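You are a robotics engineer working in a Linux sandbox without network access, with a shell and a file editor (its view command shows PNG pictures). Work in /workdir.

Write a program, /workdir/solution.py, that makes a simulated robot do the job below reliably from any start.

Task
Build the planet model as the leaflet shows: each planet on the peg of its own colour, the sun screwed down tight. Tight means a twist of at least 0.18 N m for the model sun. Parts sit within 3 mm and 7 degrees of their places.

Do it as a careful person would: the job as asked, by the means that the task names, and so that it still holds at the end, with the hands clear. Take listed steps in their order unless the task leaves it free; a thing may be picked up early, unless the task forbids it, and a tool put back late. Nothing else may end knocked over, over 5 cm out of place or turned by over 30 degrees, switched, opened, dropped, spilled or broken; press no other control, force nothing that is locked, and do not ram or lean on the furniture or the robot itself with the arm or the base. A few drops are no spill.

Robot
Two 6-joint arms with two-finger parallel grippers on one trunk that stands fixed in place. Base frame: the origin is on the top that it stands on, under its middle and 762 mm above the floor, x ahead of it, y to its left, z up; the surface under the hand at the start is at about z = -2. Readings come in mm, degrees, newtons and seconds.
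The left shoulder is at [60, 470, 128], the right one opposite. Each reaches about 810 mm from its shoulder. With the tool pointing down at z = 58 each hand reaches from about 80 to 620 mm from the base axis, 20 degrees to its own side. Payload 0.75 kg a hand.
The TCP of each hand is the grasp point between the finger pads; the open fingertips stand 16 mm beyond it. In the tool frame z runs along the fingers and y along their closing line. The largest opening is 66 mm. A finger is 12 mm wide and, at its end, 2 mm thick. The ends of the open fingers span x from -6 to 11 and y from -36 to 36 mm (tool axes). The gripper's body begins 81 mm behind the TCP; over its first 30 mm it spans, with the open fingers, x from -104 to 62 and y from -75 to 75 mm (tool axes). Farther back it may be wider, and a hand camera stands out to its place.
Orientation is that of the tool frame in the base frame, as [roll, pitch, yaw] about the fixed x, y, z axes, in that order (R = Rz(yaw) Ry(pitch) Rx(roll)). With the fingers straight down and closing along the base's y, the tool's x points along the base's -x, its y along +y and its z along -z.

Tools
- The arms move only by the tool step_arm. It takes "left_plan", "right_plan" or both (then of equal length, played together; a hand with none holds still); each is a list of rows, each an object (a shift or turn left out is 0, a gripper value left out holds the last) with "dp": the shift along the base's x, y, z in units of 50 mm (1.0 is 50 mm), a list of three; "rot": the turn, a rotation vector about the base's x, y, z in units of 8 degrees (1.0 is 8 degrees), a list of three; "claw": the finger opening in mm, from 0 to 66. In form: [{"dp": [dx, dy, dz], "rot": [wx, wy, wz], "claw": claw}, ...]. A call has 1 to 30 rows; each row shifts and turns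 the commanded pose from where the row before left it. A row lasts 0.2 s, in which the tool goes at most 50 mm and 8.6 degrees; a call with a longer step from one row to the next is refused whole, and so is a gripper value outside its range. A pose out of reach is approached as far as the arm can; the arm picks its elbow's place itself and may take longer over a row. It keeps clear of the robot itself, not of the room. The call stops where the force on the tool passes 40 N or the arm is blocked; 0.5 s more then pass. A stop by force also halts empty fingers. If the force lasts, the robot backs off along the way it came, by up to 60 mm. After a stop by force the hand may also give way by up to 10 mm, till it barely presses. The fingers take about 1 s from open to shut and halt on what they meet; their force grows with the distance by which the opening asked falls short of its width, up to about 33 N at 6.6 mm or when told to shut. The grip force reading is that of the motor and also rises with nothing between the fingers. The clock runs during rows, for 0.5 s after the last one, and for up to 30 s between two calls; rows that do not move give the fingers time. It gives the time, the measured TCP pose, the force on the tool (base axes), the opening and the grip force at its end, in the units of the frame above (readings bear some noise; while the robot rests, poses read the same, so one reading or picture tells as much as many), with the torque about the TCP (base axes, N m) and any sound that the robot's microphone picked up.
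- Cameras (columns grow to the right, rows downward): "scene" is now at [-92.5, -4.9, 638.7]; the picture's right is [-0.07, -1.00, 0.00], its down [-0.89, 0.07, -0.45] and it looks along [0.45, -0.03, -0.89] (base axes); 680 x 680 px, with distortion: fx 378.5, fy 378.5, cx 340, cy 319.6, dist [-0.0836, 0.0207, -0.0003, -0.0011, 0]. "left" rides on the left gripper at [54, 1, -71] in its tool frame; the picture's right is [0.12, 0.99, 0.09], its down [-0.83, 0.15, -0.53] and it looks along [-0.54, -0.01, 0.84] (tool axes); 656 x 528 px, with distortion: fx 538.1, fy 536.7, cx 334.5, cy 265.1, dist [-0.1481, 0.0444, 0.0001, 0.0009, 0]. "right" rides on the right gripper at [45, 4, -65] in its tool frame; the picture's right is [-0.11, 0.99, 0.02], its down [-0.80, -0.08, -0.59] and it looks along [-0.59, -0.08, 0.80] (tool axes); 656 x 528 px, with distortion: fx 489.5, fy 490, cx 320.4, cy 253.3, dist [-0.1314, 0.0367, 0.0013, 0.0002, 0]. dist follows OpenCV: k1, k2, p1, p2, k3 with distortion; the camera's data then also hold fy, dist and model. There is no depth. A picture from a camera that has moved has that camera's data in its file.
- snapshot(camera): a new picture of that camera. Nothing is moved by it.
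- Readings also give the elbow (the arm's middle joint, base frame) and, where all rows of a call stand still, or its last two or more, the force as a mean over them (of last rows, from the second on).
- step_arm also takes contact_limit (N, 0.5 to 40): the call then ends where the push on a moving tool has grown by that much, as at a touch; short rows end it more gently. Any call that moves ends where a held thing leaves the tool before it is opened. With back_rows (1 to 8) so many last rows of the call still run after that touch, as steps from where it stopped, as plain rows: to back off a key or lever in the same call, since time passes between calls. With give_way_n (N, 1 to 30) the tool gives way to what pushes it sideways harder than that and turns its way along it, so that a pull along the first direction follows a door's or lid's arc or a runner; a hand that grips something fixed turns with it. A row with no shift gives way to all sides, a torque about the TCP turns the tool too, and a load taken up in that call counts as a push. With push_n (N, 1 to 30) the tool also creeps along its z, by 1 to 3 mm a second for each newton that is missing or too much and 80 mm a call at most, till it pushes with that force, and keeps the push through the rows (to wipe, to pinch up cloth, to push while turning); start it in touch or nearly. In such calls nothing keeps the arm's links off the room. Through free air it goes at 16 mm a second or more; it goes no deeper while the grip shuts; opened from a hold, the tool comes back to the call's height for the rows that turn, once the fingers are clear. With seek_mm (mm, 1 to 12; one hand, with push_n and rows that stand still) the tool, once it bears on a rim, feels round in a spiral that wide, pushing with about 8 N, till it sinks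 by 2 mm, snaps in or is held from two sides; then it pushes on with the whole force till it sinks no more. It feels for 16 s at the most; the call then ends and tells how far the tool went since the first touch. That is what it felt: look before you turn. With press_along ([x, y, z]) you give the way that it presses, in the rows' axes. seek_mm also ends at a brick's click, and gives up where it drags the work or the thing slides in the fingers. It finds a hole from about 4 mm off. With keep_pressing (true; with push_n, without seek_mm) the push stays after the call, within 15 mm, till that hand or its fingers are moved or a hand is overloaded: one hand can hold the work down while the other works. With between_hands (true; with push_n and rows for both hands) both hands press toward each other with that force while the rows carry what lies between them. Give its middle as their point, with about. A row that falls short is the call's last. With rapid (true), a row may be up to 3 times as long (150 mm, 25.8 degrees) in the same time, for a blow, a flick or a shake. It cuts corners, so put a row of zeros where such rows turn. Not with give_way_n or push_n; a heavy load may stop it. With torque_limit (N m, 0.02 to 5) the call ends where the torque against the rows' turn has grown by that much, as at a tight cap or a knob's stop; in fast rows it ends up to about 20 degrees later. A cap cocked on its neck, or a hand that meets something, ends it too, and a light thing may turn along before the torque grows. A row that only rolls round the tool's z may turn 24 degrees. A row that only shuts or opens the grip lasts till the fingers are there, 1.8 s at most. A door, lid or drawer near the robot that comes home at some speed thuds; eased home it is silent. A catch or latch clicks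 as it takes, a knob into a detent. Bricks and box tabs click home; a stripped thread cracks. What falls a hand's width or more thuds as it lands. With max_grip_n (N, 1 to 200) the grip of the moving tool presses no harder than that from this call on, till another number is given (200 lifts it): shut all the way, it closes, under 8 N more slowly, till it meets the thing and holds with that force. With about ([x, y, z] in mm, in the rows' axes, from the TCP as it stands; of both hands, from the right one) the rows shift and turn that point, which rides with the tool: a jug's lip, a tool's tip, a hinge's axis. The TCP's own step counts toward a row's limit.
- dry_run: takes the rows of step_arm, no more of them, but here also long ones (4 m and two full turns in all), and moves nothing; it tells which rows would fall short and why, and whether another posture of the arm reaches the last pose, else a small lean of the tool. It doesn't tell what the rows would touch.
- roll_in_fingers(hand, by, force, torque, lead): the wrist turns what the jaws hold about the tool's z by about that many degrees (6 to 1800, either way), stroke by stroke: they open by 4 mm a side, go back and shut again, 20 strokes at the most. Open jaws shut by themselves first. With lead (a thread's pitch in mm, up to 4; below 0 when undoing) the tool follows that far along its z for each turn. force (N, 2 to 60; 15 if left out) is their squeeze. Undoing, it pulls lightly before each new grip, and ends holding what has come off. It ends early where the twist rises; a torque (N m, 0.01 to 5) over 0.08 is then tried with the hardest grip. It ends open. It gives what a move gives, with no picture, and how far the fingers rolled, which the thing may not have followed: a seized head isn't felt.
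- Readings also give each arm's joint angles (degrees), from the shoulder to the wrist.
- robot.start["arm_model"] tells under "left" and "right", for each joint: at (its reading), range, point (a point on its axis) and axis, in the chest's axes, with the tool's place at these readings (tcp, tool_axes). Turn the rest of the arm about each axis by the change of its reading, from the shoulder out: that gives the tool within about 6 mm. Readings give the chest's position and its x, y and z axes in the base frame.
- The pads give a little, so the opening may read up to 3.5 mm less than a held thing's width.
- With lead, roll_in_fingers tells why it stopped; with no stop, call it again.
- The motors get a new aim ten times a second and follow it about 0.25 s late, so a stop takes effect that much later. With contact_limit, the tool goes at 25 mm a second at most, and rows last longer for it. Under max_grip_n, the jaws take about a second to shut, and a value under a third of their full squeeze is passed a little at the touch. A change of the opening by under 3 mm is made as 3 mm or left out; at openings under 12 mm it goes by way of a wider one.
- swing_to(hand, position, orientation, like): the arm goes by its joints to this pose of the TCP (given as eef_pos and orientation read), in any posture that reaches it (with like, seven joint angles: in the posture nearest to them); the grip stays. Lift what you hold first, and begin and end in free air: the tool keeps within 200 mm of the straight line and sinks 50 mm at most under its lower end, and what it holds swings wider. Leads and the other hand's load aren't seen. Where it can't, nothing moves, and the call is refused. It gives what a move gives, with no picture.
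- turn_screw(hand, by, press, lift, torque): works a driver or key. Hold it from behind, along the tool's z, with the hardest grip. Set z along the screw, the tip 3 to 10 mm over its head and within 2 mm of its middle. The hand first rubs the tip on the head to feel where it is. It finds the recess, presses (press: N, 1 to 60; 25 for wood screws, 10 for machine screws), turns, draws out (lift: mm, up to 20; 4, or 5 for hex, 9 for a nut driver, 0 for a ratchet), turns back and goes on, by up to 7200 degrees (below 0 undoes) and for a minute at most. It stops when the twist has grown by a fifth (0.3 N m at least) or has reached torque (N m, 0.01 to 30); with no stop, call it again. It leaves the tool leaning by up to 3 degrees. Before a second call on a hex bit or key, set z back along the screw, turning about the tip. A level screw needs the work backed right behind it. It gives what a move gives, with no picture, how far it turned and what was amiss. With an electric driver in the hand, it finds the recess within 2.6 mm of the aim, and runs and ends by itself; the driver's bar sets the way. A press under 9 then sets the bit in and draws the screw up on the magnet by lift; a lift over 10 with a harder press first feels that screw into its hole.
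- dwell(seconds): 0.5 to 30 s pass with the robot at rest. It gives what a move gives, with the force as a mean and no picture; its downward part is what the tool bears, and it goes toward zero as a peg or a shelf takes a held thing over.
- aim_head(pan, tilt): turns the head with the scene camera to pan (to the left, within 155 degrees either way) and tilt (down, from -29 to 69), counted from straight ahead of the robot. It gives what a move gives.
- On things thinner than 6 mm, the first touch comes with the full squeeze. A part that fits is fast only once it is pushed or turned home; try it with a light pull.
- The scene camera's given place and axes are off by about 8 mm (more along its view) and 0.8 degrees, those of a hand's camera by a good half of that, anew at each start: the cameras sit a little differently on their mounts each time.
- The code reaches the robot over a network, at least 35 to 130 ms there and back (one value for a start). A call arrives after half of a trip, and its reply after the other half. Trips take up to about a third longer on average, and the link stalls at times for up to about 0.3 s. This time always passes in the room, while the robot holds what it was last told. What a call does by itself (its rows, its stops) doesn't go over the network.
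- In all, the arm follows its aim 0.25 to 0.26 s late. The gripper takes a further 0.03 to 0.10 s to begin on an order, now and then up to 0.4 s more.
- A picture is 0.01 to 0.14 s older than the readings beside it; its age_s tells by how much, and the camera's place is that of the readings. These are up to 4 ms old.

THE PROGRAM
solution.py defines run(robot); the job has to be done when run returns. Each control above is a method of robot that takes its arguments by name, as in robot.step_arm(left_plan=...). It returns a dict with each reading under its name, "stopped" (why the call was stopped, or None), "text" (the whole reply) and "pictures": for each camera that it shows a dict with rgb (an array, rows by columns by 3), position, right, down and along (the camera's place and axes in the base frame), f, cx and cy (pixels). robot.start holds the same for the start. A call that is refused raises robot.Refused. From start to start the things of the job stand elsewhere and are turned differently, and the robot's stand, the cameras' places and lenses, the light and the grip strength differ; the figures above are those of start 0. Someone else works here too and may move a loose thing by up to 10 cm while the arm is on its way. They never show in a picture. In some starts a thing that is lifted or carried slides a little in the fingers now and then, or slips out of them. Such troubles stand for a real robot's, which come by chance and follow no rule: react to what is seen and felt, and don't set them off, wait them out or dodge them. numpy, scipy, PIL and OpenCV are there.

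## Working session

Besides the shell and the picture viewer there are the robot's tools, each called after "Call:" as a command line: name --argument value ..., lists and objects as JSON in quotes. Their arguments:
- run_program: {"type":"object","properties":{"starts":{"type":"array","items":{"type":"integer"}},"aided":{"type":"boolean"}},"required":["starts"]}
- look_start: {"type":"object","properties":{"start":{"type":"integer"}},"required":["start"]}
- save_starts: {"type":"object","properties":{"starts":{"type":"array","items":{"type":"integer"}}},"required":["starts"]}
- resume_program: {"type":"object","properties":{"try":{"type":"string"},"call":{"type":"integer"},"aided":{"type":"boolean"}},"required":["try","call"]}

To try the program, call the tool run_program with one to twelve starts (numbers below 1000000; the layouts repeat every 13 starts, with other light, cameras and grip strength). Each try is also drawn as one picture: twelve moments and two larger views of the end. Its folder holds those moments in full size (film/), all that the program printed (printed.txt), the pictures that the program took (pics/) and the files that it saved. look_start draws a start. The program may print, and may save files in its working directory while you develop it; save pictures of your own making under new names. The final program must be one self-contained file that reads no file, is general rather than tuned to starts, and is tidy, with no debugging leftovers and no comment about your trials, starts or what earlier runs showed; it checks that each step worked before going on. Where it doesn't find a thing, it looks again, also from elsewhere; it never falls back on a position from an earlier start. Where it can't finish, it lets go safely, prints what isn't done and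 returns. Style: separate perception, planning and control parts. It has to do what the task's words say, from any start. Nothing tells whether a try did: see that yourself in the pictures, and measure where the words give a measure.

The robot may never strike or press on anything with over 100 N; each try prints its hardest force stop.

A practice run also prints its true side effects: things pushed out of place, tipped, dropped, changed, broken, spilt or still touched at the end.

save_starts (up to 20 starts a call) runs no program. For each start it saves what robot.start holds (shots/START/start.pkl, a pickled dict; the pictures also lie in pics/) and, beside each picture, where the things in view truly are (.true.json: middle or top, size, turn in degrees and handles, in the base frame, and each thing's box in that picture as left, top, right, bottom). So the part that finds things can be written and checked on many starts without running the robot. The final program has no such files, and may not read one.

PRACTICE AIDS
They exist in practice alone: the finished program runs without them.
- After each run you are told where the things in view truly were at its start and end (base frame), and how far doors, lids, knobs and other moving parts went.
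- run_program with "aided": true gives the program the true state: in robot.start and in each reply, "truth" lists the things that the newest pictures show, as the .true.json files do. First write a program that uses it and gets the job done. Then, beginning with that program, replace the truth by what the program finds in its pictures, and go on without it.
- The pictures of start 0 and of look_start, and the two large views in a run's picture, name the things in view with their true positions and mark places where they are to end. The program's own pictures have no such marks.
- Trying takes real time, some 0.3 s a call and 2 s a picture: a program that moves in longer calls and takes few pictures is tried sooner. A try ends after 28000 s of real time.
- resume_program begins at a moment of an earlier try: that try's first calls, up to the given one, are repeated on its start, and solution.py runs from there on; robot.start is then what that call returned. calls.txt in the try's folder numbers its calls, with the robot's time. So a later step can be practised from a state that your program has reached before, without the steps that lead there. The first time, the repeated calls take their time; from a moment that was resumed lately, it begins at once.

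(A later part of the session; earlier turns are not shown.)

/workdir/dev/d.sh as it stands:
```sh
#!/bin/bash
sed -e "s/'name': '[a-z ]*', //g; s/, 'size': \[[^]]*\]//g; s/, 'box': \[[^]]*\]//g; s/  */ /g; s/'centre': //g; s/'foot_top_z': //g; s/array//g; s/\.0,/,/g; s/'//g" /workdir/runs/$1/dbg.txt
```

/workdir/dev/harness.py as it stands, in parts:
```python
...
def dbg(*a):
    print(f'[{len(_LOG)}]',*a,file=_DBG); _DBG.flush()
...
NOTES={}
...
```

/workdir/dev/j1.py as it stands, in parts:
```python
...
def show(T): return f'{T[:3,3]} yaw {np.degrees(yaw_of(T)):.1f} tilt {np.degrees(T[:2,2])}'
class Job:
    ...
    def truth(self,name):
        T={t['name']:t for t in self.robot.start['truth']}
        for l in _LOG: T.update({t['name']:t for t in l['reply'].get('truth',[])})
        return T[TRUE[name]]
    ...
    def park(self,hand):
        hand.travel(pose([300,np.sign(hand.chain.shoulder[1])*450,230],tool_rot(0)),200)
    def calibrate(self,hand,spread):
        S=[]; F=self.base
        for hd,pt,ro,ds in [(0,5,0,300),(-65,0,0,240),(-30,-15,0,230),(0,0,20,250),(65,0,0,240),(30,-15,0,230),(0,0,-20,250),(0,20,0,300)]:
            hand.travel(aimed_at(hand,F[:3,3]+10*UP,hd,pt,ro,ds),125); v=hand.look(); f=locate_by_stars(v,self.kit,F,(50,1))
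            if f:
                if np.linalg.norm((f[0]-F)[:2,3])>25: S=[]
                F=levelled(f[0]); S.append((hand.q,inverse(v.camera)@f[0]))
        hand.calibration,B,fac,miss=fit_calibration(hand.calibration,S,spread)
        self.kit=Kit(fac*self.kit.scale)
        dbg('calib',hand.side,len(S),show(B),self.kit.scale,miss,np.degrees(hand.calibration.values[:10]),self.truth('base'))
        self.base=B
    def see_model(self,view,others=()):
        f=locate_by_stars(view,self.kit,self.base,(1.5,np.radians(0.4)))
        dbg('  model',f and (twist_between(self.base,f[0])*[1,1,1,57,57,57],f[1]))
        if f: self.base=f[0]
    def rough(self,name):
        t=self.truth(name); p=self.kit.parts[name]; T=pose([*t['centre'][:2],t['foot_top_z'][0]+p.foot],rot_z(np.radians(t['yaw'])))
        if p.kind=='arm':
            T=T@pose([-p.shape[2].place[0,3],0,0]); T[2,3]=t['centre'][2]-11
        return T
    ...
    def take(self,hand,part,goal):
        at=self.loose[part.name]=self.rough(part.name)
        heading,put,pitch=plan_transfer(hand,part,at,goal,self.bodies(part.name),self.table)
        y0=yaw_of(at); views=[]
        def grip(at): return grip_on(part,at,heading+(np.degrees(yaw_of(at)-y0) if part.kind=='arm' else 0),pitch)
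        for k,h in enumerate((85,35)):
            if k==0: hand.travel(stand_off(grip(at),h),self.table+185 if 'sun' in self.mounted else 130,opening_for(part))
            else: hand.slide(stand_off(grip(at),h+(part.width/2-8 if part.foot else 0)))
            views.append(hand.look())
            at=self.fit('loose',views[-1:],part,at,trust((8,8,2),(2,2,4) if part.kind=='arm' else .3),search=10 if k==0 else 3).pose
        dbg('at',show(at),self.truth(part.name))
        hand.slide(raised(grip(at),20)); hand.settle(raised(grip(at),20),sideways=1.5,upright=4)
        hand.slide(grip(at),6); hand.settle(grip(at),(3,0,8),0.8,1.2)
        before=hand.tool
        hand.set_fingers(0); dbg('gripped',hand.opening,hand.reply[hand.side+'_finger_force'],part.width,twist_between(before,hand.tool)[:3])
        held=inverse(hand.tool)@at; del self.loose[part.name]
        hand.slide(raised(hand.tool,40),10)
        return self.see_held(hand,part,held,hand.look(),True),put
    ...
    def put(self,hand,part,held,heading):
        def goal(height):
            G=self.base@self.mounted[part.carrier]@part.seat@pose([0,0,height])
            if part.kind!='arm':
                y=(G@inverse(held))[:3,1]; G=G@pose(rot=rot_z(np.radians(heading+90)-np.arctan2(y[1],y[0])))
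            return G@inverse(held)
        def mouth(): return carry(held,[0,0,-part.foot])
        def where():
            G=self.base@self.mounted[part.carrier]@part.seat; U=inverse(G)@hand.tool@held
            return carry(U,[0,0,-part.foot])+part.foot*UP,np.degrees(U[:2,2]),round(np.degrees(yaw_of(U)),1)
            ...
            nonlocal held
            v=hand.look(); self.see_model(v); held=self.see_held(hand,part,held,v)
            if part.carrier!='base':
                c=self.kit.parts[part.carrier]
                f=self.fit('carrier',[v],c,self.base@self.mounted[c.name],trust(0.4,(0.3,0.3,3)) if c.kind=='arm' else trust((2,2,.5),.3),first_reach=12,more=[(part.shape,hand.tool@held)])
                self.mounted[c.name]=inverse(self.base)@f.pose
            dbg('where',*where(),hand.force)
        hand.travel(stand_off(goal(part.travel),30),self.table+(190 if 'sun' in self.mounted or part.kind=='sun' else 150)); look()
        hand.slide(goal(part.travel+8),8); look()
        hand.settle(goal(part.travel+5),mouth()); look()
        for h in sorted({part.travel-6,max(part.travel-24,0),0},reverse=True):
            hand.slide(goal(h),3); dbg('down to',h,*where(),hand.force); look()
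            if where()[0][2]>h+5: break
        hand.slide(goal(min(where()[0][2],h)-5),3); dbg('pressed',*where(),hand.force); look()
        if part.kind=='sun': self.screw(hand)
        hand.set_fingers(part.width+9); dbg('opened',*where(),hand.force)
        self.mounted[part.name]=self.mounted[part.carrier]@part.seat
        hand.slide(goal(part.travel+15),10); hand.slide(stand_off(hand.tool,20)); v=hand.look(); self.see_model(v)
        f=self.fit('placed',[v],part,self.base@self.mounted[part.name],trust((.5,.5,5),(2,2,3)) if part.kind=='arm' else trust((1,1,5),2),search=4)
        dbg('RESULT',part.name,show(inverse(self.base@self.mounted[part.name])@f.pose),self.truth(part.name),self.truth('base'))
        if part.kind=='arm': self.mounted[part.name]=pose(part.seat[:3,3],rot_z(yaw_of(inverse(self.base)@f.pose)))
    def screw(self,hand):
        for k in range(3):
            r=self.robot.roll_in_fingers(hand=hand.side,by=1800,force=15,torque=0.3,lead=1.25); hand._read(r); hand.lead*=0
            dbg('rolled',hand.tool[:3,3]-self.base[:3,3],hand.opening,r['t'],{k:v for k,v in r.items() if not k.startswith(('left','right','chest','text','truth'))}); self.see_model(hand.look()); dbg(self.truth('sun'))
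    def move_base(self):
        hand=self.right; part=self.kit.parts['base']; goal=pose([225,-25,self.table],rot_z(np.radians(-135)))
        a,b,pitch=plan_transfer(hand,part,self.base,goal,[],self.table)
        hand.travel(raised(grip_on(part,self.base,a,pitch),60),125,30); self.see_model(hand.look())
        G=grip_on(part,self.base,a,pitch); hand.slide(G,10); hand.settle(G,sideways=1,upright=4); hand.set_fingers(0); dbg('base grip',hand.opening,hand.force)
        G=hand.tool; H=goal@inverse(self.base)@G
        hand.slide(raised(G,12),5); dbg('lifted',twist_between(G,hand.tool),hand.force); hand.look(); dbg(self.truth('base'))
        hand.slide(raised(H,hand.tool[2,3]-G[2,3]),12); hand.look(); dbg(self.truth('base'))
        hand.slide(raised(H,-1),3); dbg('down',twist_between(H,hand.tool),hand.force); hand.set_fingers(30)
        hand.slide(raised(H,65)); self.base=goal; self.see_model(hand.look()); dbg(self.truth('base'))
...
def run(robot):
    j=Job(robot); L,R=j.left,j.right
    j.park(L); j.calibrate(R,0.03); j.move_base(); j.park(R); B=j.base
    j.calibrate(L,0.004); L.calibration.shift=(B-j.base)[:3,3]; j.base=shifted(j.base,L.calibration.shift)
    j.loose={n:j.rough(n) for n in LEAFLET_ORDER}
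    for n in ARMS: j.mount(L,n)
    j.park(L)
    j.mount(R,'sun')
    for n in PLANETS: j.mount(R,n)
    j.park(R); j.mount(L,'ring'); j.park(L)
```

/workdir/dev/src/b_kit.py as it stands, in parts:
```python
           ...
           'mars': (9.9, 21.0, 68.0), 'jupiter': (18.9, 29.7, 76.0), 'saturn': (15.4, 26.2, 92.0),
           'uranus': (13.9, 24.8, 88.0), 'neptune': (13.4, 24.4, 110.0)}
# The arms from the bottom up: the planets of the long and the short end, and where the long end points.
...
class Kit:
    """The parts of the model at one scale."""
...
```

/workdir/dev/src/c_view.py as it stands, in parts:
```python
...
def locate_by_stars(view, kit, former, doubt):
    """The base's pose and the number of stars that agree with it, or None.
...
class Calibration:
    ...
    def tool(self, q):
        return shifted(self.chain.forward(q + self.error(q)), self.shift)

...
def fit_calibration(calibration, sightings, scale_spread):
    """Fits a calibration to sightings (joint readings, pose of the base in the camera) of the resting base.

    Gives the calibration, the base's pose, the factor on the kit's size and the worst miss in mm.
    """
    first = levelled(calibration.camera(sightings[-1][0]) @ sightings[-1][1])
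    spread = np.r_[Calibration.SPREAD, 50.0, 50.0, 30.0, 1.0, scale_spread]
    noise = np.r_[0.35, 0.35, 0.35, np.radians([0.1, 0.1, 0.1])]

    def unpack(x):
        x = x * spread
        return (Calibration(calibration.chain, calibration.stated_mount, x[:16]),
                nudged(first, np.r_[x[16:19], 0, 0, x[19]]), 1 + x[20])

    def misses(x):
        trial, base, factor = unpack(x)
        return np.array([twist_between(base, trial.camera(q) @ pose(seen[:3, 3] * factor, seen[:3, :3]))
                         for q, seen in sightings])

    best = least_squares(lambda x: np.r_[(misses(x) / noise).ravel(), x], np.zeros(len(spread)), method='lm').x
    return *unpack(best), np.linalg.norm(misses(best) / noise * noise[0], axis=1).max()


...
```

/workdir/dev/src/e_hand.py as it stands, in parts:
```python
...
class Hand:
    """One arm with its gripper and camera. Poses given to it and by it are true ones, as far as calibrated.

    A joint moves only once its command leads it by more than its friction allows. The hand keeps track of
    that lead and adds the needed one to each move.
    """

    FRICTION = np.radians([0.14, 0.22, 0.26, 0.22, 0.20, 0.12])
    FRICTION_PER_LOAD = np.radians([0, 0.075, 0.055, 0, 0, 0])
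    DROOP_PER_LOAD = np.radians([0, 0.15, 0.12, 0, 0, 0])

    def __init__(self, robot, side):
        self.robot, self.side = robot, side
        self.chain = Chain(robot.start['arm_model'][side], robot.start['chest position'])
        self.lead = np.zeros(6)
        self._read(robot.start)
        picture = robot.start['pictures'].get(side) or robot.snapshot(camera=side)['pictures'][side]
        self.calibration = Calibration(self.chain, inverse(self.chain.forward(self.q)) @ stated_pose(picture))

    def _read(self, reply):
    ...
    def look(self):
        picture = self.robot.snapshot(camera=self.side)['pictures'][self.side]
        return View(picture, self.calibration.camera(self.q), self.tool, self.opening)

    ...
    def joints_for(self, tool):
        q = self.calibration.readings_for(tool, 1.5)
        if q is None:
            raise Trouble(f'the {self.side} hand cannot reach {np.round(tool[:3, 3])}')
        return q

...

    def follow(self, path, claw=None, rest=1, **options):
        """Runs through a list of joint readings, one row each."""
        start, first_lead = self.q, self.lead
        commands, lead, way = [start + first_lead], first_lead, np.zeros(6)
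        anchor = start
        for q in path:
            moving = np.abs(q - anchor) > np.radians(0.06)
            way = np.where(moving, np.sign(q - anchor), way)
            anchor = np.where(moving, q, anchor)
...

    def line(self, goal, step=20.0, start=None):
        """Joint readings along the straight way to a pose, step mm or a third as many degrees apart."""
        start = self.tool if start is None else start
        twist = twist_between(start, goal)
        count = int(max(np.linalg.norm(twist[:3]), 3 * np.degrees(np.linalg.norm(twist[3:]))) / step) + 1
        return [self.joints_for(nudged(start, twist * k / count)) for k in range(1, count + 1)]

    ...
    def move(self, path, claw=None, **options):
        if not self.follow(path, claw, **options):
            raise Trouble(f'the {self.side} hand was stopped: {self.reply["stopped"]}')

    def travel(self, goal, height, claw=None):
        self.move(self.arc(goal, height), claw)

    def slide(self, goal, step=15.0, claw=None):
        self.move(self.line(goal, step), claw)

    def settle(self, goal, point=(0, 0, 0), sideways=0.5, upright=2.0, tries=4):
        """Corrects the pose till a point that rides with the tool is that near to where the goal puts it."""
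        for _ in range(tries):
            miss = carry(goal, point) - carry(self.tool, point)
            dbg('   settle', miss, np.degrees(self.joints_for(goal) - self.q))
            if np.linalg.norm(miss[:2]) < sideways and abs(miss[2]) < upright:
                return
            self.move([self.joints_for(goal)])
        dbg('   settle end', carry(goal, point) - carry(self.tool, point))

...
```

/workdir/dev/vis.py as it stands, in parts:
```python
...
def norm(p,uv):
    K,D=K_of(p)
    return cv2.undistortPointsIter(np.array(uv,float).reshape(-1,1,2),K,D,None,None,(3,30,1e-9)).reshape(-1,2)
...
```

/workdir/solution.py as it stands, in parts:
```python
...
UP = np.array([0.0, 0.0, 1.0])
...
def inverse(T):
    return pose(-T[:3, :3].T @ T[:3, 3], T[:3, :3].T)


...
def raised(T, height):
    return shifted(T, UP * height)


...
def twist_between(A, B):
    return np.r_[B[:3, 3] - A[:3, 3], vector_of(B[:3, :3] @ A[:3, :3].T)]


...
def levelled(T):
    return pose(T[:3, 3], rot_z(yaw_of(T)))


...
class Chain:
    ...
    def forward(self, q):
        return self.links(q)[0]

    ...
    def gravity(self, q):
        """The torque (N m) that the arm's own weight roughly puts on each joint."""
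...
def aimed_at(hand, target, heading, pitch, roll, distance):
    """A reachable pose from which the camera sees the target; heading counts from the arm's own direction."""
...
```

View /tmp/a.png

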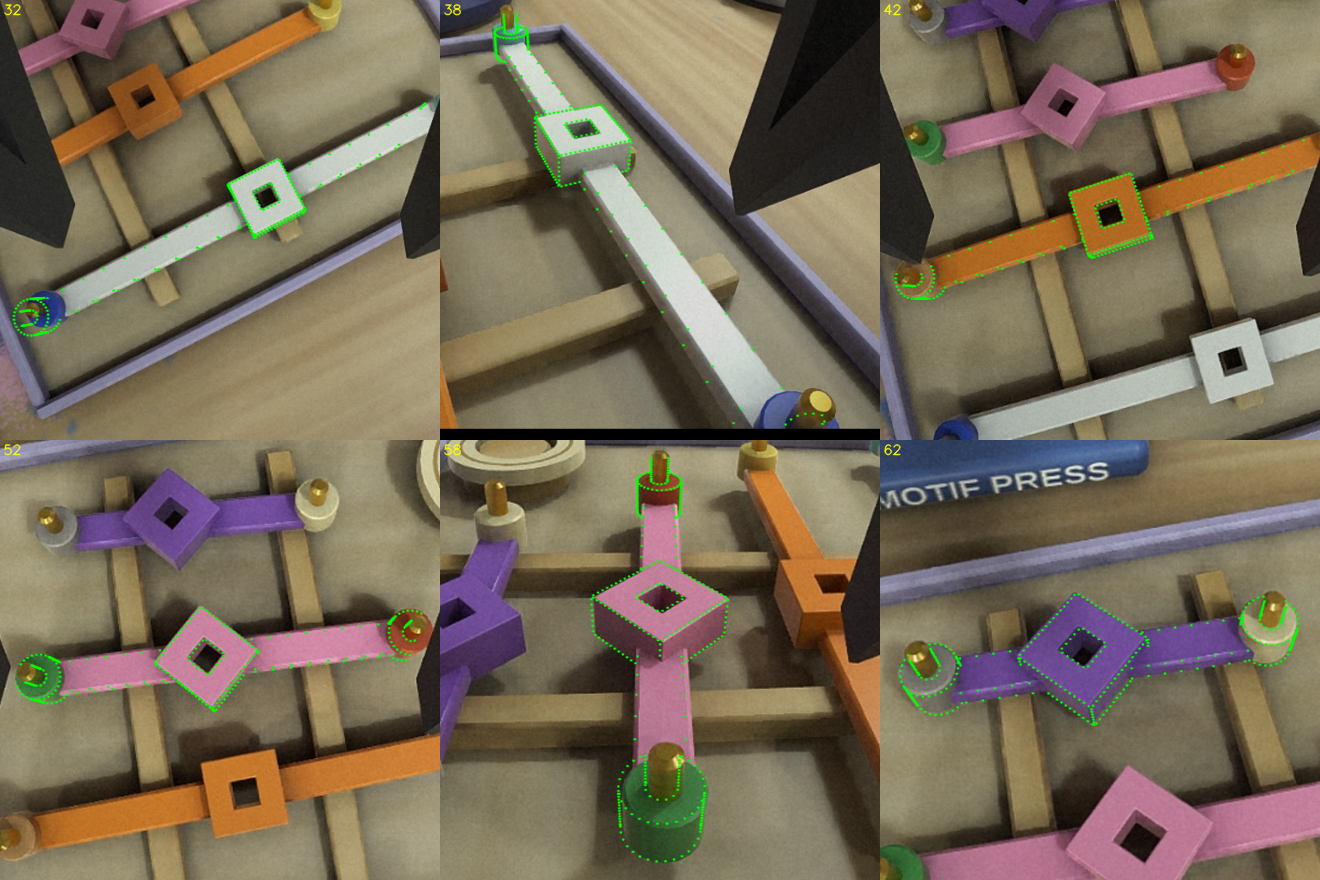

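```bash
cd /workdir; python3 - <<'EOF'
p='dev/src/b_kit.py'; s=open(p).read()
s=s.replace("24.8, 88.0","24.8, 94.0").replace("24.4, 110.0","24.4, 104.0")
open(p,'w').write(s)
p='dev/src/c_view.py'; s=open(p).read()
s=s.replace("the factor on the kit's size and the worst miss in mm.","the factor on the kit's size and each sighting's miss in mm.").replace("noise * noise[0], axis=1).max()","noise * noise[0], axis=1)")
open(p,'w').write(s)
p='dev/src/e_hand.py'; s=open(p).read()
s=s.replace("""    A joint moves only once its command leads it by more than its friction allows. The hand keeps track of
    that lead and adds the needed one to each move.""","""    A joint moves only once its motor's aim leads it by more than its friction allows. The hand keeps track of
    the aim and adds the needed lead to each move.""")
s=s.replace("[0.14, 0.22, 0.26, 0.22, 0.20, 0.12]","[0.15, 0.28, 0.38, 0.16, 0.15, 0.12]").replace("[0, 0.075, 0.055, 0, 0, 0]","[0, 0.074, 0, 0, 0, 0]")
s=s.replace("""        self.lead = np.zeros(6)
        self._read(robot.start)
""","""        self._read(robot.start)
        self.aim = self.q
""")
a=s.index('    def follow('); b=s.index('    def line(')
s=s[:a]+'''    def _droop(self, q):
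        return self.DROOP_PER_LOAD * self.chain.gravity(q)

    def follow(self, path, claw=None, free=True, **options):
        """Runs through a list of joint readings, one row each; free says that nothing will hold the tool back."""
        aims, anchor, expected, way = [self.aim], self.q, self.q, np.zeros(6)
        for q in path:
            moving = np.abs(q - anchor) > np.radians(0.08)
            way = np.where(moving, np.sign(q - anchor), way)
            anchor = np.where(moving, q, anchor)
            friction = self.friction(q)
            aims.append(q + way * friction)
            expected = np.clip(expected, aims[-1] - friction, aims[-1] + friction)
        rows = []
        for a, b in itertools.pairwise(self.chain.forward(q - self._droop(q)) for q in aims):
            twist = twist_between(a, b) / np.repeat([50.0, np.radians(8)], 3)
            count = int(max(np.linalg.norm(twist[:3]), np.linalg.norm(twist[3:]))) + 1
            rows += [{'dp': list(twist[:3] / count), 'rot': list(twist[3:] / count)} for _ in range(count)]
        rows.append({})
        if claw is not None:
            rows[0]['claw'] = float(np.clip(claw, 0, 66))
        for first in range(0, len(rows), 30):
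            self._read(self.robot.step_arm(**{self.side + '_plan': rows[first:first + 30]}, **options))
            if self.reply['stopped']:
                self.aim = self.q + self._droop(self.q)
                return False
        surprise = (self.q - expected) * free
        self.aim = aims[-1] + surprise - 0.5 * np.clip(surprise, -0.007, 0.007)
        return True

'''+s[b:]
s=s.replace('''    def slide(self, goal, step=15.0, claw=None):
        self.move(self.line(goal, step), claw)''','''    def slide(self, goal, step=15.0, claw=None, free=True):
        self.move(self.line(goal, step), claw, free=free)''').replace("sideways=0.5, upright=2.0, tries=4","sideways=1.3, upright=2.0, tries=3").replace("dbg('   settle', miss, np.degrees(self.joints_for(goal) - self.q))","dbg('   settle', miss)")
open(p,'w').write(s)

p='dev/j1.py'; s=open(p).read()
a=s.index('    def calibrate('); b=s.index('    def see_model(')
s=s[:a]+'''    def calibrate(self,hand,spread):
        S=[]; F=self.base
        for hd,pt,ro,ds in [(0,5,0,300),(-65,0,0,240),(-30,-15,0,230),(0,0,20,250),(65,0,0,240),(30,-15,0,230),(0,0,-20,250),(0,20,0,300)]*3:
            hand.travel(aimed_at(hand,F[:3,3]+10*UP,hd,pt,ro,ds),125); v=hand.look(); f=locate_by_stars(v,self.kit,F,(50,1))
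            if not f: continue
            if np.linalg.norm((f[0]-F)[:2,3])>25: S=[]
            F=levelled(f[0]); S.append((hand.q,inverse(v.camera)@f[0]))
            if len(S)<8: continue
            cal,B,fac,miss=fit_calibration(hand.calibration,S,spread); dbg('miss',miss)
            if miss.max()<1.0: break
            S=S[1:] if miss.argmax()<3 else S[:miss.argmax()]+S[miss.argmax()+1:]
        hand.calibration=cal; self.kit=Kit(fac*self.kit.scale)
        dbg('calib',hand.side,len(S),show(B),self.kit.scale,self.truth('white')['size'][0]/213,np.degrees(hand.calibration.values[:10]),self.truth('base'))
        NOTES[hand.side]=(hand.calibration.values,hand.calibration.stated_mount,B,self.kit.scale,S)
        self.base=B
    def survey(self,hand):
        for x,y in {'left':[(330,130),(330,290)],'right':[(320,-290),(320,-440)]}[hand.side]:
            hand.travel(aimed_at(hand,np.array([x,y,15.]),0,-12,0,310),150,66); NOTES.setdefault('survey',[]).append(hand.look().index)
'''+s[b:]
s=s.replace("j.calibrate(R,0.03); j.move_base(); j.park(R);","j.calibrate(R,0.03); j.move_base(); j.survey(R); j.park(R);").replace("    j.loose={n","    j.survey(L); j.loose={n")
s=s.replace("hand.lead*=0","hand.aim=hand.q").replace("hand.settle(grip(at),(3,0,8),0.8,1.2)","hand.settle(grip(at),(3,0,8),1.3,1.5)").replace("sideways=1.5,upright=4","sideways=2.5,upright=6").replace("sideways=1,upright=4","sideways=1.5,upright=4")
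s=s.replace("hand.slide(goal(part.travel+8),8); look()\n        hand.settle(goal(part.travel+5),mouth()); look()","hand.slide(goal(part.travel+6),8); look()\n        hand.settle(goal(part.travel+5),mouth(),upright=3)")
s=s.replace("hand.slide(goal(h),3); dbg('down to',h,*where(),hand.force); look()\n            if where()[0][2]>h+5: break","hand.slide(goal(h),4,free=False); dbg('down to',round(h),*where(),hand.force)\n            if where()[0][2]>h+4: look(); break")
s=s.replace("-5),3); dbg('pressed'","-5),3,free=False); dbg('pressed'").replace("hand.slide(raised(G,12),5)","hand.slide(raised(G,20),5,free=False)").replace("hand.slide(raised(H,hand.tool[2,3]-G[2,3]),12); hand.look(); dbg(self.truth('base'))","hand.slide(raised(H,20),12,free=False)").replace("hand.slide(raised(H,-1),3)","hand.slide(raised(H,-1),5,free=False)")
s=s.replace("for k in range(3):\n            r=self","for k in range(2):\n            r=self")
open(p,'w').write(s)
EOF
cat dev/src/*.py dev/j1.py dev/harness.py > solution.py; python3 -c "import ast;ast.parse(open('solution.py').read())"
```

```text
(no output)
```

Call:
run_program --starts '[20,16,27,32]' --aided true

```text
start 20: the program ran to its end; ended at 563 s after 315 calls; force stops 0; side effects: none; picture: runs/011_start20/film.png
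truly, at the start (base frame, mm): star base middle [289.0, -10.0, 38.0], turned -71.0 degrees; white orbit arm middle [211.0, 214.0, 22.0], turned 99.0 degrees; orange orbit arm middle [271.0, 239.0, 22.0], turned -79.0 degrees; pink orbit arm middle [314.0, 254.0, 22.0], turned -83.0 degrees; purple orbit arm middle [363.0, 268.0, 22.0], turned -84.0 degrees; planet mercury middle [279.0, -318.0, 17.0], turned -14.0 degrees; planet venus middle [301.0, -468.0, 19.0], turned -160.0 degrees; planet earth middle [369.0, -444.0, 19.0], turned -106.0 degrees; planet mars middle [431.0, -319.0, 18.0], turned -24.0 degrees; planet jupiter middle [341.0, -356.0, 27.0], turned -21.0 degrees; planet saturn middle [284.0, -373.0, 23.0], turned 122.0 degrees; planet uranus middle [399.0, -271.0, 22.0], turned 123.0 degrees; planet neptune middle [324.0, -301.0, 21.0], turned -6.0 degrees; planet ring middle [384.0, 159.0, 16.0], turned 87.0 degrees; model sun middle [434.0, -408.0, 37.0], turned -17.0 degrees; crank sharpener crank middle [502.0, 411.0, 96.0], turned to -0.0 degrees (shut 0.0, open 360.0)
truly, at the end (base frame, mm): star base middle [228.0, -38.0, 38.0], turned 139.0 degrees; white orbit arm middle [224.0, -35.0, 30.0], turned 143.0 degrees; orange orbit arm middle [233.0, -32.0, 42.0], turned 48.0 degrees; pink orbit arm middle [241.0, -74.0, 38.0], turned -167.0 degrees; purple orbit arm middle [228.0, -43.0, 56.0], turned -85.0 degrees; planet mercury middle [197.0, -34.0, 23.0], turned 60.0 degrees; planet venus middle [261.0, -37.0, 25.0], turned -119.0 degrees; planet earth middle [247.0, 25.0, 25.0], turned -146.0 degrees; planet mars middle [198.0, -241.0, 6.0], turned -110.0 degrees; planet jupiter middle [249.0, -231.0, 14.0], turned -24.0 degrees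; planet saturn middle [279.0, 63.0, 15.0], turned 88.0 degrees; planet uranus middle [131.0, -69.0, 10.0], turned -151.0 degrees; planet neptune middle [324.0, -300.0, 21.0], turned -6.0 degrees; planet ring middle [384.0, 159.0, 16.0], turned 87.0 degrees; model sun middle [228.0, -38.0, 105.0], turned -63.0 degrees; bead heat press switch middle [517.0, -278.0, 21.0], slid to 0.0 (shut 0.0, open 14.0)
truly, parts that move: crank sharpener crank turns from 0 (shut) to 360 (open) degrees: -0 at the start, -0 to -0 on the way, -0 at the end; motif dial turns from 0 (shut) to 70 (open) degrees: 0 at the start, 0 to 0 on the way, 0 at the end; bead heat press switch slides from 0 (shut) to 14 (open) mm: 0 at the start, 0 to 0 on the way, 0 at the end
Traceback (most recent call last):
  File "solution.py", line 1098, in run
    try: _run(_Robot(robot))
         ~~~~^^^^^^^^^^^^^^^
  File "solution.py", line 1069, in run
    for n in PLANETS: j.mount(R,n)
                      ~~~~~~~^^^^^
  File "solution.py", line 1060, in mount
    self.put(hand,part,held,heading)
    ~~~~~~~~^^^^^^^^^^^^^^^^^^^^^^^^
  File "solution.py", line 1029, in put
    hand.travel(stand_off(goal(part.travel),30),self.table+(190 if 'sun' in self.mounted or part.kind=='sun' else 150)); look()
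    ~~~~~~~~~~~^^^^^^^^^^^^^^^^^^^^^^^^^^^^^^^^^^^^^^^^^^^^^^^^^^^^^^^^^^^^^^^^^^^^^^^^^^^^^^^^^^^^^^^^^^^^^^^^^^^^^^^^
  File "solution.py", line 919, in travel
    self.move(self.arc(goal, height), claw)
    ~~~~~~~~~^^^^^^^^^^^^^^^^^^^^^^^^^^^^^^
  File "solution.py", line 916, in move
    raise Trouble(f'the {self.side} hand was stopped: {self.reply["stopped"]}')
<run_path>.Trouble: the right hand was stopped: stopped in row 10 (right hand): the held thing left the tool; the commanded pose is now the measured one

start 16: the program ran to its end; ended at 655 s after 366 calls; force stops 0; side effects: none; picture: runs/011_start16/film.png
truly, at the start (base frame, mm): star base middle [355.0, -3.0, 39.0], turned -80.0 degrees; white orbit arm middle [210.0, 218.0, 23.0], turned 89.0 degrees; orange orbit arm middle [261.0, 219.0, 23.0], turned -77.0 degrees; pink orbit arm middle [311.0, 263.0, 23.0], turned 101.0 degrees; purple orbit arm middle [384.0, 239.0, 23.0], turned -96.0 degrees; planet mercury middle [283.0, -261.0, 18.0], turned -111.0 degrees; planet venus middle [284.0, -419.0, 20.0], turned -66.0 degrees; planet earth middle [381.0, -389.0, 20.0], turned 149.0 degrees; planet mars middle [445.0, -308.0, 19.0], turned 92.0 degrees; planet jupiter middle [355.0, -341.0, 28.0], turned -167.0 degrees; planet saturn middle [303.0, -319.0, 24.0], turned -179.0 degrees; planet uranus middle [435.0, -270.0, 23.0], turned -7.0 degrees; planet neptune middle [386.0, -255.0, 22.0], turned -52.0 degrees; planet ring middle [376.0, 146.0, 17.0], turned 85.0 degrees; model sun middle [474.0, -380.0, 38.0], turned 64.0 degrees; motif dial middle [457.0, 310.0, 141.0], turned to 0.0 degrees (shut 0.0, open 70.0)
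truly, at the end (base frame, mm): star base middle [201.0, -32.0, 39.0], turned 165.0 degrees; white orbit arm middle [197.0, -31.0, 31.0], turned 164.0 degrees; orange orbit arm middle [204.0, -25.0, 42.0], turned 74.0 degrees; pink orbit arm middle [196.0, -35.0, 54.0], turned -149.0 degrees; purple orbit arm middle [204.0, -36.0, 66.0], turned -60.0 degrees; planet mercury middle [173.0, -47.0, 63.0], turned 145.0 degrees; planet venus middle [147.0, 128.0, 9.0], turned -25.0 degrees; planet earth middle [97.0, 101.0, 9.0], turned -31.0 degrees; planet mars middle [253.0, -102.0, 8.0], turned 54.0 degrees; planet jupiter middle [271.0, -52.0, 50.0], turned -166.0 degrees; planet saturn middle [131.0, 81.0, 16.0], turned -177.0 degrees; planet uranus middle [226.0, 53.0, 62.0], turned -19.0 degrees; planet neptune middle [171.0, -136.0, 11.0], turned -33.0 degrees; planet ring middle [115.0, -2.0, 19.0], turned 89.0 degrees; model sun middle [201.0, -32.0, 102.0], turned 155.0 degrees; motif dial middle [457.0, 310.0, 141.0], turned to 0.0 degrees (shut 0.0, open 70.0)
truly, parts that move: motif dial turns from 0 (shut) to 70 (open) degrees: 0 at the start, 0 to 0 on the way, 0 at the end; bead heat press switch slides from 0 (shut) to 14 (open) mm: 0 at the start, 0 to 0 on the way, 0 at the end

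start 27: the program ran to its end; ended at 123 s after 84 calls; force stops 1, the hardest at 40 N; side effects: orrery arm1 is still touched; picture: runs/011_start27/film.png
truly, at the start (base frame, mm): star base middle [294.0, -115.0, 37.0], turned -69.0 degrees; white orbit arm middle [262.0, 175.0, 21.0], turned 88.0 degrees; orange orbit arm middle [315.0, 172.0, 21.0], turned 86.0 degrees; pink orbit arm middle [375.0, 194.0, 21.0], turned 88.0 degrees; purple orbit arm middle [427.0, 177.0, 21.0], turned -119.0 degrees; planet mercury middle [304.0, -469.0, 16.0], turned 134.0 degrees; planet venus middle [208.0, -336.0, 18.0], turned 96.0 degrees; planet earth middle [366.0, -417.0, 18.0], turned 69.0 degrees; planet mars middle [219.0, -480.0, 17.0], turned 72.0 degrees; planet jupiter middle [295.0, -393.0, 26.0], turned -122.0 degrees; planet saturn middle [227.0, -393.0, 22.0], turned 45.0 degrees; planet uranus middle [367.0, -311.0, 21.0], turned 152.0 degrees; planet neptune middle [285.0, -351.0, 20.0], turned -175.0 degrees; planet ring middle [427.0, 83.0, 15.0], turned 82.0 degrees; model sun middle [361.0, -477.0, 36.0], turned 119.0 degrees; wooden star middle [398.0, 526.0, 0.0], turned 142.0 degrees
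truly, at the end (base frame, mm): star base middle [238.0, -39.0, 37.0], turned -136.0 degrees; white orbit arm middle [235.0, -43.0, 29.0], turned -134.0 degrees; orange orbit arm middle [317.0, 169.0, 21.0], turned 86.0 degrees; pink orbit arm middle [375.0, 194.0, 21.0], turned 88.0 degrees; purple orbit arm middle [427.0, 177.0, 21.0], turned -119.0 degrees; planet mercury middle [304.0, -469.0, 16.0], turned 134.0 degrees; planet venus middle [208.0, -336.0, 18.0], turned 96.0 degrees; planet earth middle [366.0, -417.0, 18.0], turned 69.0 degrees; planet mars middle [219.0, -480.0, 17.0], turned 72.0 degrees; planet jupiter middle [295.0, -393.0, 26.0], turned -122.0 degrees; planet saturn middle [227.0, -393.0, 22.0], turned 45.0 degrees; planet uranus middle [367.0, -311.0, 21.0], turned 152.0 degrees; planet neptune middle [285.0, -351.0, 20.0], turned -175.0 degrees; planet ring middle [427.0, 83.0, 15.0], turned 82.0 degrees; model sun middle [361.0, -477.0, 36.0], turned 119.0 degrees; parts tray middle [346.0, 172.0, 7.0], turned -92.0 degrees
Traceback (most recent call last):
  File "solution.py", line 1098, in run
    try: _run(_Robot(robot))
         ~~~~^^^^^^^^^^^^^^^
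  File "solution.py", line 1066, in run
    for n in ARMS: j.mount(L,n)
                   ~~~~~~~^^^^^
  File "solution.py", line 1059, in mount
    held,heading=self.take(hand,part,self.base@self.mounted[part.carrier]@part.seat)
                 ~~~~~~~~~^^^^^^^^^^^^^^^^^^^^^^^^^^^^^^^^^^^^^^^^^^^^^^^^^^^^^^^^^^
  File "solution.py", line 1001, in take
    hand.slide(grip(at),6); hand.settle(grip(at),(3,0,8),1.3,1.5)
                            ~~~~~~~~~~~^^^^^^^^^^^^^^^^^^^^^^^^^^
  File "solution.py", line 931, in settle
    self.move([self.joints_for(goal)])
    ~~~~~~~~~^^^^^^^^^^^^^^^^^^^^^^^^^
  File "solution.py", line 916, in move
    raise Trouble(f'the {self.side} hand was stopped: {self.reply["stopped"]}')
<run_path>.Trouble: the left hand was stopped: stopped in row 2 (left hand): the force on the tool passed its limit at 40 N (the readings are from after the stop); the commanded pose is now the measured one

start 32: the program ran to its end; ended at 616 s after 359 calls; force stops 0; side effects: none; picture: runs/011_start32/film.png
truly, at the start (base frame, mm): star base middle [365.0, -123.0, 37.0], turned -114.0 degrees; white orbit arm middle [275.0, 165.0, 20.0], turned -92.0 degrees; orange orbit arm middle [316.0, 171.0, 20.0], turned 89.0 degrees; pink orbit arm middle [383.0, 177.0, 20.0], turned -91.0 degrees; purple orbit arm middle [429.0, 183.0, 20.0], turned 87.0 degrees; planet mercury middle [251.0, -300.0, 16.0], turned 119.0 degrees; planet venus middle [318.0, -486.0, 18.0], turned -58.0 degrees; planet earth middle [408.0, -338.0, 18.0], turned 87.0 degrees; planet mars middle [406.0, -409.0, 17.0], turned 119.0 degrees; planet jupiter middle [326.0, -405.0, 26.0], turned -96.0 degrees; planet saturn middle [392.0,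 -463.0, 22.0], turned 60.0 degrees; planet uranus middle [359.0, -311.0, 21.0], turned 73.0 degrees; planet neptune middle [273.0, -444.0, 20.0], turned 88.0 degrees; planet ring middle [427.0, 72.0, 15.0], turned 108.0 degrees; model sun middle [247.0, -381.0, 36.0], turned 154.0 degrees; wooden star middle [375.0, 517.0, -1.0], turned 145.0 degrees
truly, at the end (base frame, mm): star base middle [214.0, -38.0, 37.0], turned 167.0 degrees; white orbit arm middle [275.0, 168.0, 20.0], turned -93.0 degrees; orange orbit arm middle [317.0, 174.0, 20.0], turned 88.0 degrees; pink orbit arm middle [384.0, 179.0, 20.0], turned -91.0 degrees; purple orbit arm middle [430.0, 184.0, 20.0], turned 87.0 degrees; planet mercury middle [182.0, -53.0, 29.0], turned 44.0 degrees; planet venus middle [253.0, -15.0, 30.0], turned 19.0 degrees; planet earth middle [202.0, 57.0, 7.0], turned -19.0 degrees; planet mars middle [246.0, -91.0, 29.0], turned 132.0 degrees; planet jupiter middle [432.0, -178.0, 13.0], turned 161.0 degrees; planet saturn middle [129.0, 3.0, 12.0], turned 52.0 degrees; planet uranus middle [243.0, 49.0, 21.0], turned -18.0 degrees; planet neptune middle [279.0, -479.0, 13.0], turned 81.0 degrees; planet ring middle [427.0, 73.0, 15.0], turned 108.0 degrees; model sun middle [214.0, -38.0, 103.0], turned -103.0 degrees; parts tray middle [338.0, -387.0, 3.0], turned -94.0 degrees
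truly, parts that move: motif dial turns from 0 (shut) to 70 (open) degrees: 0 at the start, 0 to 0 on the way, 0 at the end; bead heat press switch slides from 0 (shut) to 14 (open) mm: 0 at the start, 0 to 0 on the way, 0 at the end
Traceback (most recent call last):
  File "solution.py", line 1098, in run
    try: _run(_Robot(robot))
         ~~~~^^^^^^^^^^^^^^^
  File "solution.py", line 1069, in run
    for n in PLANETS: j.mount(R,n)
                      ~~~~~~~^^^^^
  File "solution.py", line 1060, in mount
    self.put(hand,part,held,heading)
    ~~~~~~~~^^^^^^^^^^^^^^^^^^^^^^^^
  File "solution.py", line 1029, in put
    hand.travel(stand_off(goal(part.travel),30),self.table+(190 if 'sun' in self.mounted or part.kind=='sun' else 150)); look()
    ~~~~~~~~~~~^^^^^^^^^^^^^^^^^^^^^^^^^^^^^^^^^^^^^^^^^^^^^^^^^^^^^^^^^^^^^^^^^^^^^^^^^^^^^^^^^^^^^^^^^^^^^^^^^^^^^^^^
  File "solution.py", line 919, in travel
    self.move(self.arc(goal, height), claw)
    ~~~~~~~~~^^^^^^^^^^^^^^^^^^^^^^^^^^^^^^
  File "solution.py", line 916, in move
    raise Trouble(f'the {self.side} hand was stopped: {self.reply["stopped"]}')
<run_path>.Trouble: the right hand was stopped: stopped in row 11 (right hand): the held thing left the tool; the commanded pose is now the measured one
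```

```bash
cd /workdir; for s in 20 16 27 32; do echo "--- $s"; dev/d.sh 011_start$s | sed '/===== mercury/,$d' | grep -E "miss|calib|ROBOT roll|rolled|gripped|pressed|down to" | cut -c1-175 | head -n $([ $s = 32 ] && echo 14 || echo 60); done
```

```text
--- 20
[17] miss [0.44 0.77 0.43 0.82 0.65 0.47 0.68 0.51]
[17] calib right 8 [283.35 -5.06 0.01] yaw -72.9 tilt [0. 0.] 0.997159038275653 1.0 [-0.01 -0.3 0.04 2.1 0.26 3.04 -0. -0.04 -0.03 0.07] {[289, -10, 38.0], yaw: -71, tilt: 0, 
[49] miss [0.28 0.82 0.59 0.67 0.71 0.2 0.53 0.23]
[49] calib left 8 [226.7 -28.62 -1.56] yaw -135.6 tilt [0. 0.] 0.995963939387242 1.0 [ 0.01 0.1 0.54 -1.53 1.1 -0.41 -0.01 0.02 -0.03 0.06] {[229, -31, 38.0], yaw: -134, tilt:
[60] gripped 23.2 32.2 23.90313454529381 [ 0.15 0.31 -0.64]
[67] down to 56 [ 0.3 0.43 54.02] [ 0.05 -0.1 ] -0.1 [ 1.3 -1.4 1.5]
[68] down to 38 [ 0.48 -0.22 36.23] [-0.06 -0.15] 0.0 [-0.1 -0.1 0.8]
[69] down to 0 [ 0.54 -0.07 0.47] [-0.09 -0.22] -0.2 [-0.1 -1.3 1.9]
[70] pressed [ 0.51 0.23 -0.29] [-0.03 -0.29] -0.1 [-1.7 1.9 13.1]
[82] gripped 23.2 32.3 23.90313454529381 [-0.4 0.25 -1.02]
[90] down to 44 [-0.55 -0.09 43.7 ] [ 0.18 -0.05] 0.1 [ 0.6 -1.6 0.9]
[91] down to 26 [-1.48 0.62 35.12] [ 0.49 -0.1 ] -0.0 [-2.9 6.5 15.9]
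[93] pressed [-1.41 0.71 35.05] [ 0.76 -0.23] 0.1 [-3.2 8.7 19.5]
[105] gripped 24.3 31.7 23.90313454529381 [-0.28 0.89 -1.14]
[112] down to 32 [-1.12 1.96 36.03] [-0.3 -0.11] 0.1 [-1.9 5.8 1.4]
[114] pressed [-0.33 1.76 36.31] [-0.46 -0.44] -0.3 [-2. 1.3 14.5]
[126] gripped 24.3 31.9 23.90313454529381 [ 0.07 0.19 -0.5 ]
[133] down to 20 [ 0.13 -1.35 24.15] [-0.3 0.45] 0.2 [ 1.7 -2.9 -0.5]
[135] pressed [-0.38 -2.01 23.11] [-0.36 0.63] -0.1 [-3.6 9. 9.7]
[148] gripped 46.0 31.8 47.80626909058762 [ 0.26 -0.11 -0.27]
[155] down to 8 [-3.19 0.88 12.65] [0.38 0.02] 13.6 [ 0.3 -0.1 10.7]
[157] pressed [-6.58 -0.31 12.28] [1.31 0.43] 13.6 [ 1.2 1.3 15.2]
[159] ROBOT roll_in_fingers [fingers rolled: 760.0, strokes: 6]
[159] rolled [-0.4 -4.5 75.78] 65.7 310.0 {stopped: None, t: 310, head pan, tilt: [-8.2, 54.7], fingers rolled: 760, strokes: 6, pictures: {}}
[161] ROBOT roll_in_fingers [fingers rolled: 262.0, strokes: 4, stopped: the twist at the wrist rose to the torque asked for]
[161] rolled [-2.46 -6.52 70.17] 52.8 350.2 {stopped: the twist at the wrist rose to the torque asked for, t: 350.2, head pan, tilt: [-8.2, 54.7], fingers rolled: 262, strokes
--- 16
[17] miss [0.3 0.78 0.18 0.32 0.57 0.29 0.73 0.37]
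[17] calib right 8 [356.93 0.03 1.81] yaw -81.3 tilt [0. 0.] 0.9645454096064923 0.9624413145539906 [-0.01 -0.1 -0.25 1.19 -1.24 -1.28 0. -0.02 -0.07 0.11] {[355, -3, 39.0], ya
[49] miss [0.35 0.56 0.47 0.57 0.73 0.56 0.81 0.43]
[49] calib left 8 [222.79 -28.31 0.32] yaw -136.1 tilt [0. 0.] 0.9623125673504869 0.9624413145539906 [-0.01 -0.27 -0.02 -0.45 0. -1.75 -0. 0.05 0.03 -0.01] {[222, -30, 39.0], 
[60] gripped 22.5 32.8 23.095501616411685 [ 0.18 -0.36 -0.47]
[67] down to 54 [-0.61 -0.81 51.22] [0.28 0.65] 0.1 [0.8 1.3 0.2]
[68] down to 36 [ 0.16 0.09 40.3 ] [-0.03 0.15] -0.1 [-0.1 1. 1. ]
[70] pressed [-0.02 -0.12 32.62] [0.06 0.23] -0.2 [ 1.1 -2.9 0.2]
[82] gripped 22.5 33.1 23.095501616411685 [-0.02 0.16 -0.1 ]
[89] down to 42 [-0.19 -1.02 41.44] [-0.04 -0.09] -0.0 [ 0.1 -1.1 0.6]
[90] down to 24 [ 0.68 -0.01 22.85] [ 0.04 -0.06] -0.2 [-0.4 -0.7 1.3]
[91] down to 0 [ 0.64 -0.25 -0.51] [-0.11 -0.06] 0.1 [-0.1 -1.2 1.8]
[92] pressed [ 0.27 -0.18 -0.61] [ 0.04 -0.11] 0.1 [-0.9 3.4 15.1]
[105] gripped 23.4 32.8 23.095501616411685 [-0.4 0.39 -1.05]
[113] down to 31 [ 0.62 0.34 30.37] [-0.01 0.08] 0.1 [-2.2 5.3 -1.1]
[114] down to 13 [-0.25 1.33 21.94] [-0.48 -0.26] 0.5 [-1.2 4.4 14.2]
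[116] pressed [-0.42 0.92 21.47] [-0.56 -0.08] 0.3 [0. 2.3 8. ]
[128] gripped 23.4 33.0 23.095501616411685 [-0.74 -0.17 -0.8 ]
[135] down to 19 [ 0.42 -0.26 23.59] [-0.55 0.2 ] -0.1 [ 0.6 -2.4 2.7]
[137] pressed [ 0.01 1. 13.23] [-0.17 -0.12] -0.2 [ 0.8 -1.1 1.5]
[150] gripped 44.1 32.7 46.19100323282337 [-0.38 -0.65 -1.49]
[157] down to 7 [-0.57 -0.6 8.13] [ 0.33 -0.07] 94.9 [ 0.4 -0.3 0.7]
[158] down to 0 [-0.37 -0.5 7.01] [ 0.51 -0.09] 95.1 [-2. -5.1 15.5]
[160] pressed [-0.02 -0.6 6.82] [0.8 0.05] 95.0 [-3.2 -5.2 16.2]
[162] ROBOT roll_in_fingers [fingers rolled: 1060.0, strokes: 7]
[162] rolled [ -0.71 -2.34 105.1 ] 64.5 306.0 {stopped: None, t: 306, head pan, tilt: [-8.5, 59.3], fingers rolled: 1060, strokes: 7, pictures: {}}
[164] ROBOT roll_in_fingers [fingers rolled: 540.0, strokes: 4]
[164] rolled [-6.34 -2.93 78.67] 66.0 368.9 {stopped: None, t: 368.9, head pan, tilt: [-8.5, 59.3], fingers rolled: 540, strokes: 4, pictures: {}}
--- 27
[17] miss [0.45 0.42 0.55 0.69 0.59 0.35 0.6 0.53]
[17] calib right 8 [ 281.2 -103.74 -0.56] yaw -69.0 tilt [0. 0.] 0.9723036654969031 0.9671361502347418 [-0.05 -0.84 0.33 5.92 -0.15 -5.42 0.03 0.01 -0.06 -0.05] {[294, -115, 3
[49] miss [0.44 0.87 0.75 0.6 0.76 0.81 0.85 0.49]
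[49] calib left 8 [254.23 -33.74 -0.42] yaw -136.6 tilt [0. 0.] 0.9691737068475672 0.9671361502347418 [ 0. -0.27 0.1 -2.58 -2.45 -4.27 0.01 -0.05 -0.01 0. ] {[238, -39, 37.0],
[60] gripped 22.6 25.4 23.260168964341613 [-0.53 0.55 -1.73]
[67] down to 54 [-0.77 0.27 54.71] [ 0.01 -0.17] 0.1 [0.4 1.2 1.1]
[68] down to 36 [-1.8 -0.22 44.66] [ 0.01 -0.37] 0.5 [-2.5 5.1 16.7]
[70] pressed [-2.4 -0.33 41.51] [-0.2 -0.55] 0.9 [-1.3 7.9 13.9]
--- 32
[17] miss [0.21 0.26 0.38 0.11 0.39 0.26 0.35 0.14]
[17] calib right 8 [ 360.53 -111.79 -2.05] yaw -114.1 tilt [0. 0.] 0.9850367692099832 0.9859154929577465 [-0.02 -0.27 0.02 4.73 -1.58 4.12 0.01 0.05 -0.08 -0.02] {[365, -123, 
[49] miss [0.52 3.21 0.89 3.29 1.97 2.03 3.6 1.27]
[51] miss [0.68 3. 0.79 3.24 1.6 2.19 1.5 0.84]
[53] miss [0.71 2. 1.29 2.12 1.76 1.61 1.05 1.92]
[55] miss [0.61 1.71 1.24 1.76 1.87 0.94 1.65 1.39]
[57] miss [0.86 1.95 0.51 2.32 0.9 1.88 0.68 3.42]
[59] miss [0.61 2.01 0.91 1.61 0.93 1.94 1.13 2.08]
[61] miss [0.78 1.7 1.25 0.97 1.01 1.6 1.38 1.07]
[63] miss [1.68 1. 1.05 2.49 1.63 1.17 1.22 3.22]
[65] miss [1.78 1.29 1.22 1.07 1.71 1.46 1.39 2.04]
[67] miss [1.7 1.26 0.96 1.02 1.6 1.38 1.06 0.82]
[69] miss [1.24 0.96 1.03 1.62 1.36 1.06 0.83 1.63]
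[71] miss [0.76 0.85 1.02 2.2 0.96 0.93 0.84 0.9 ]
```

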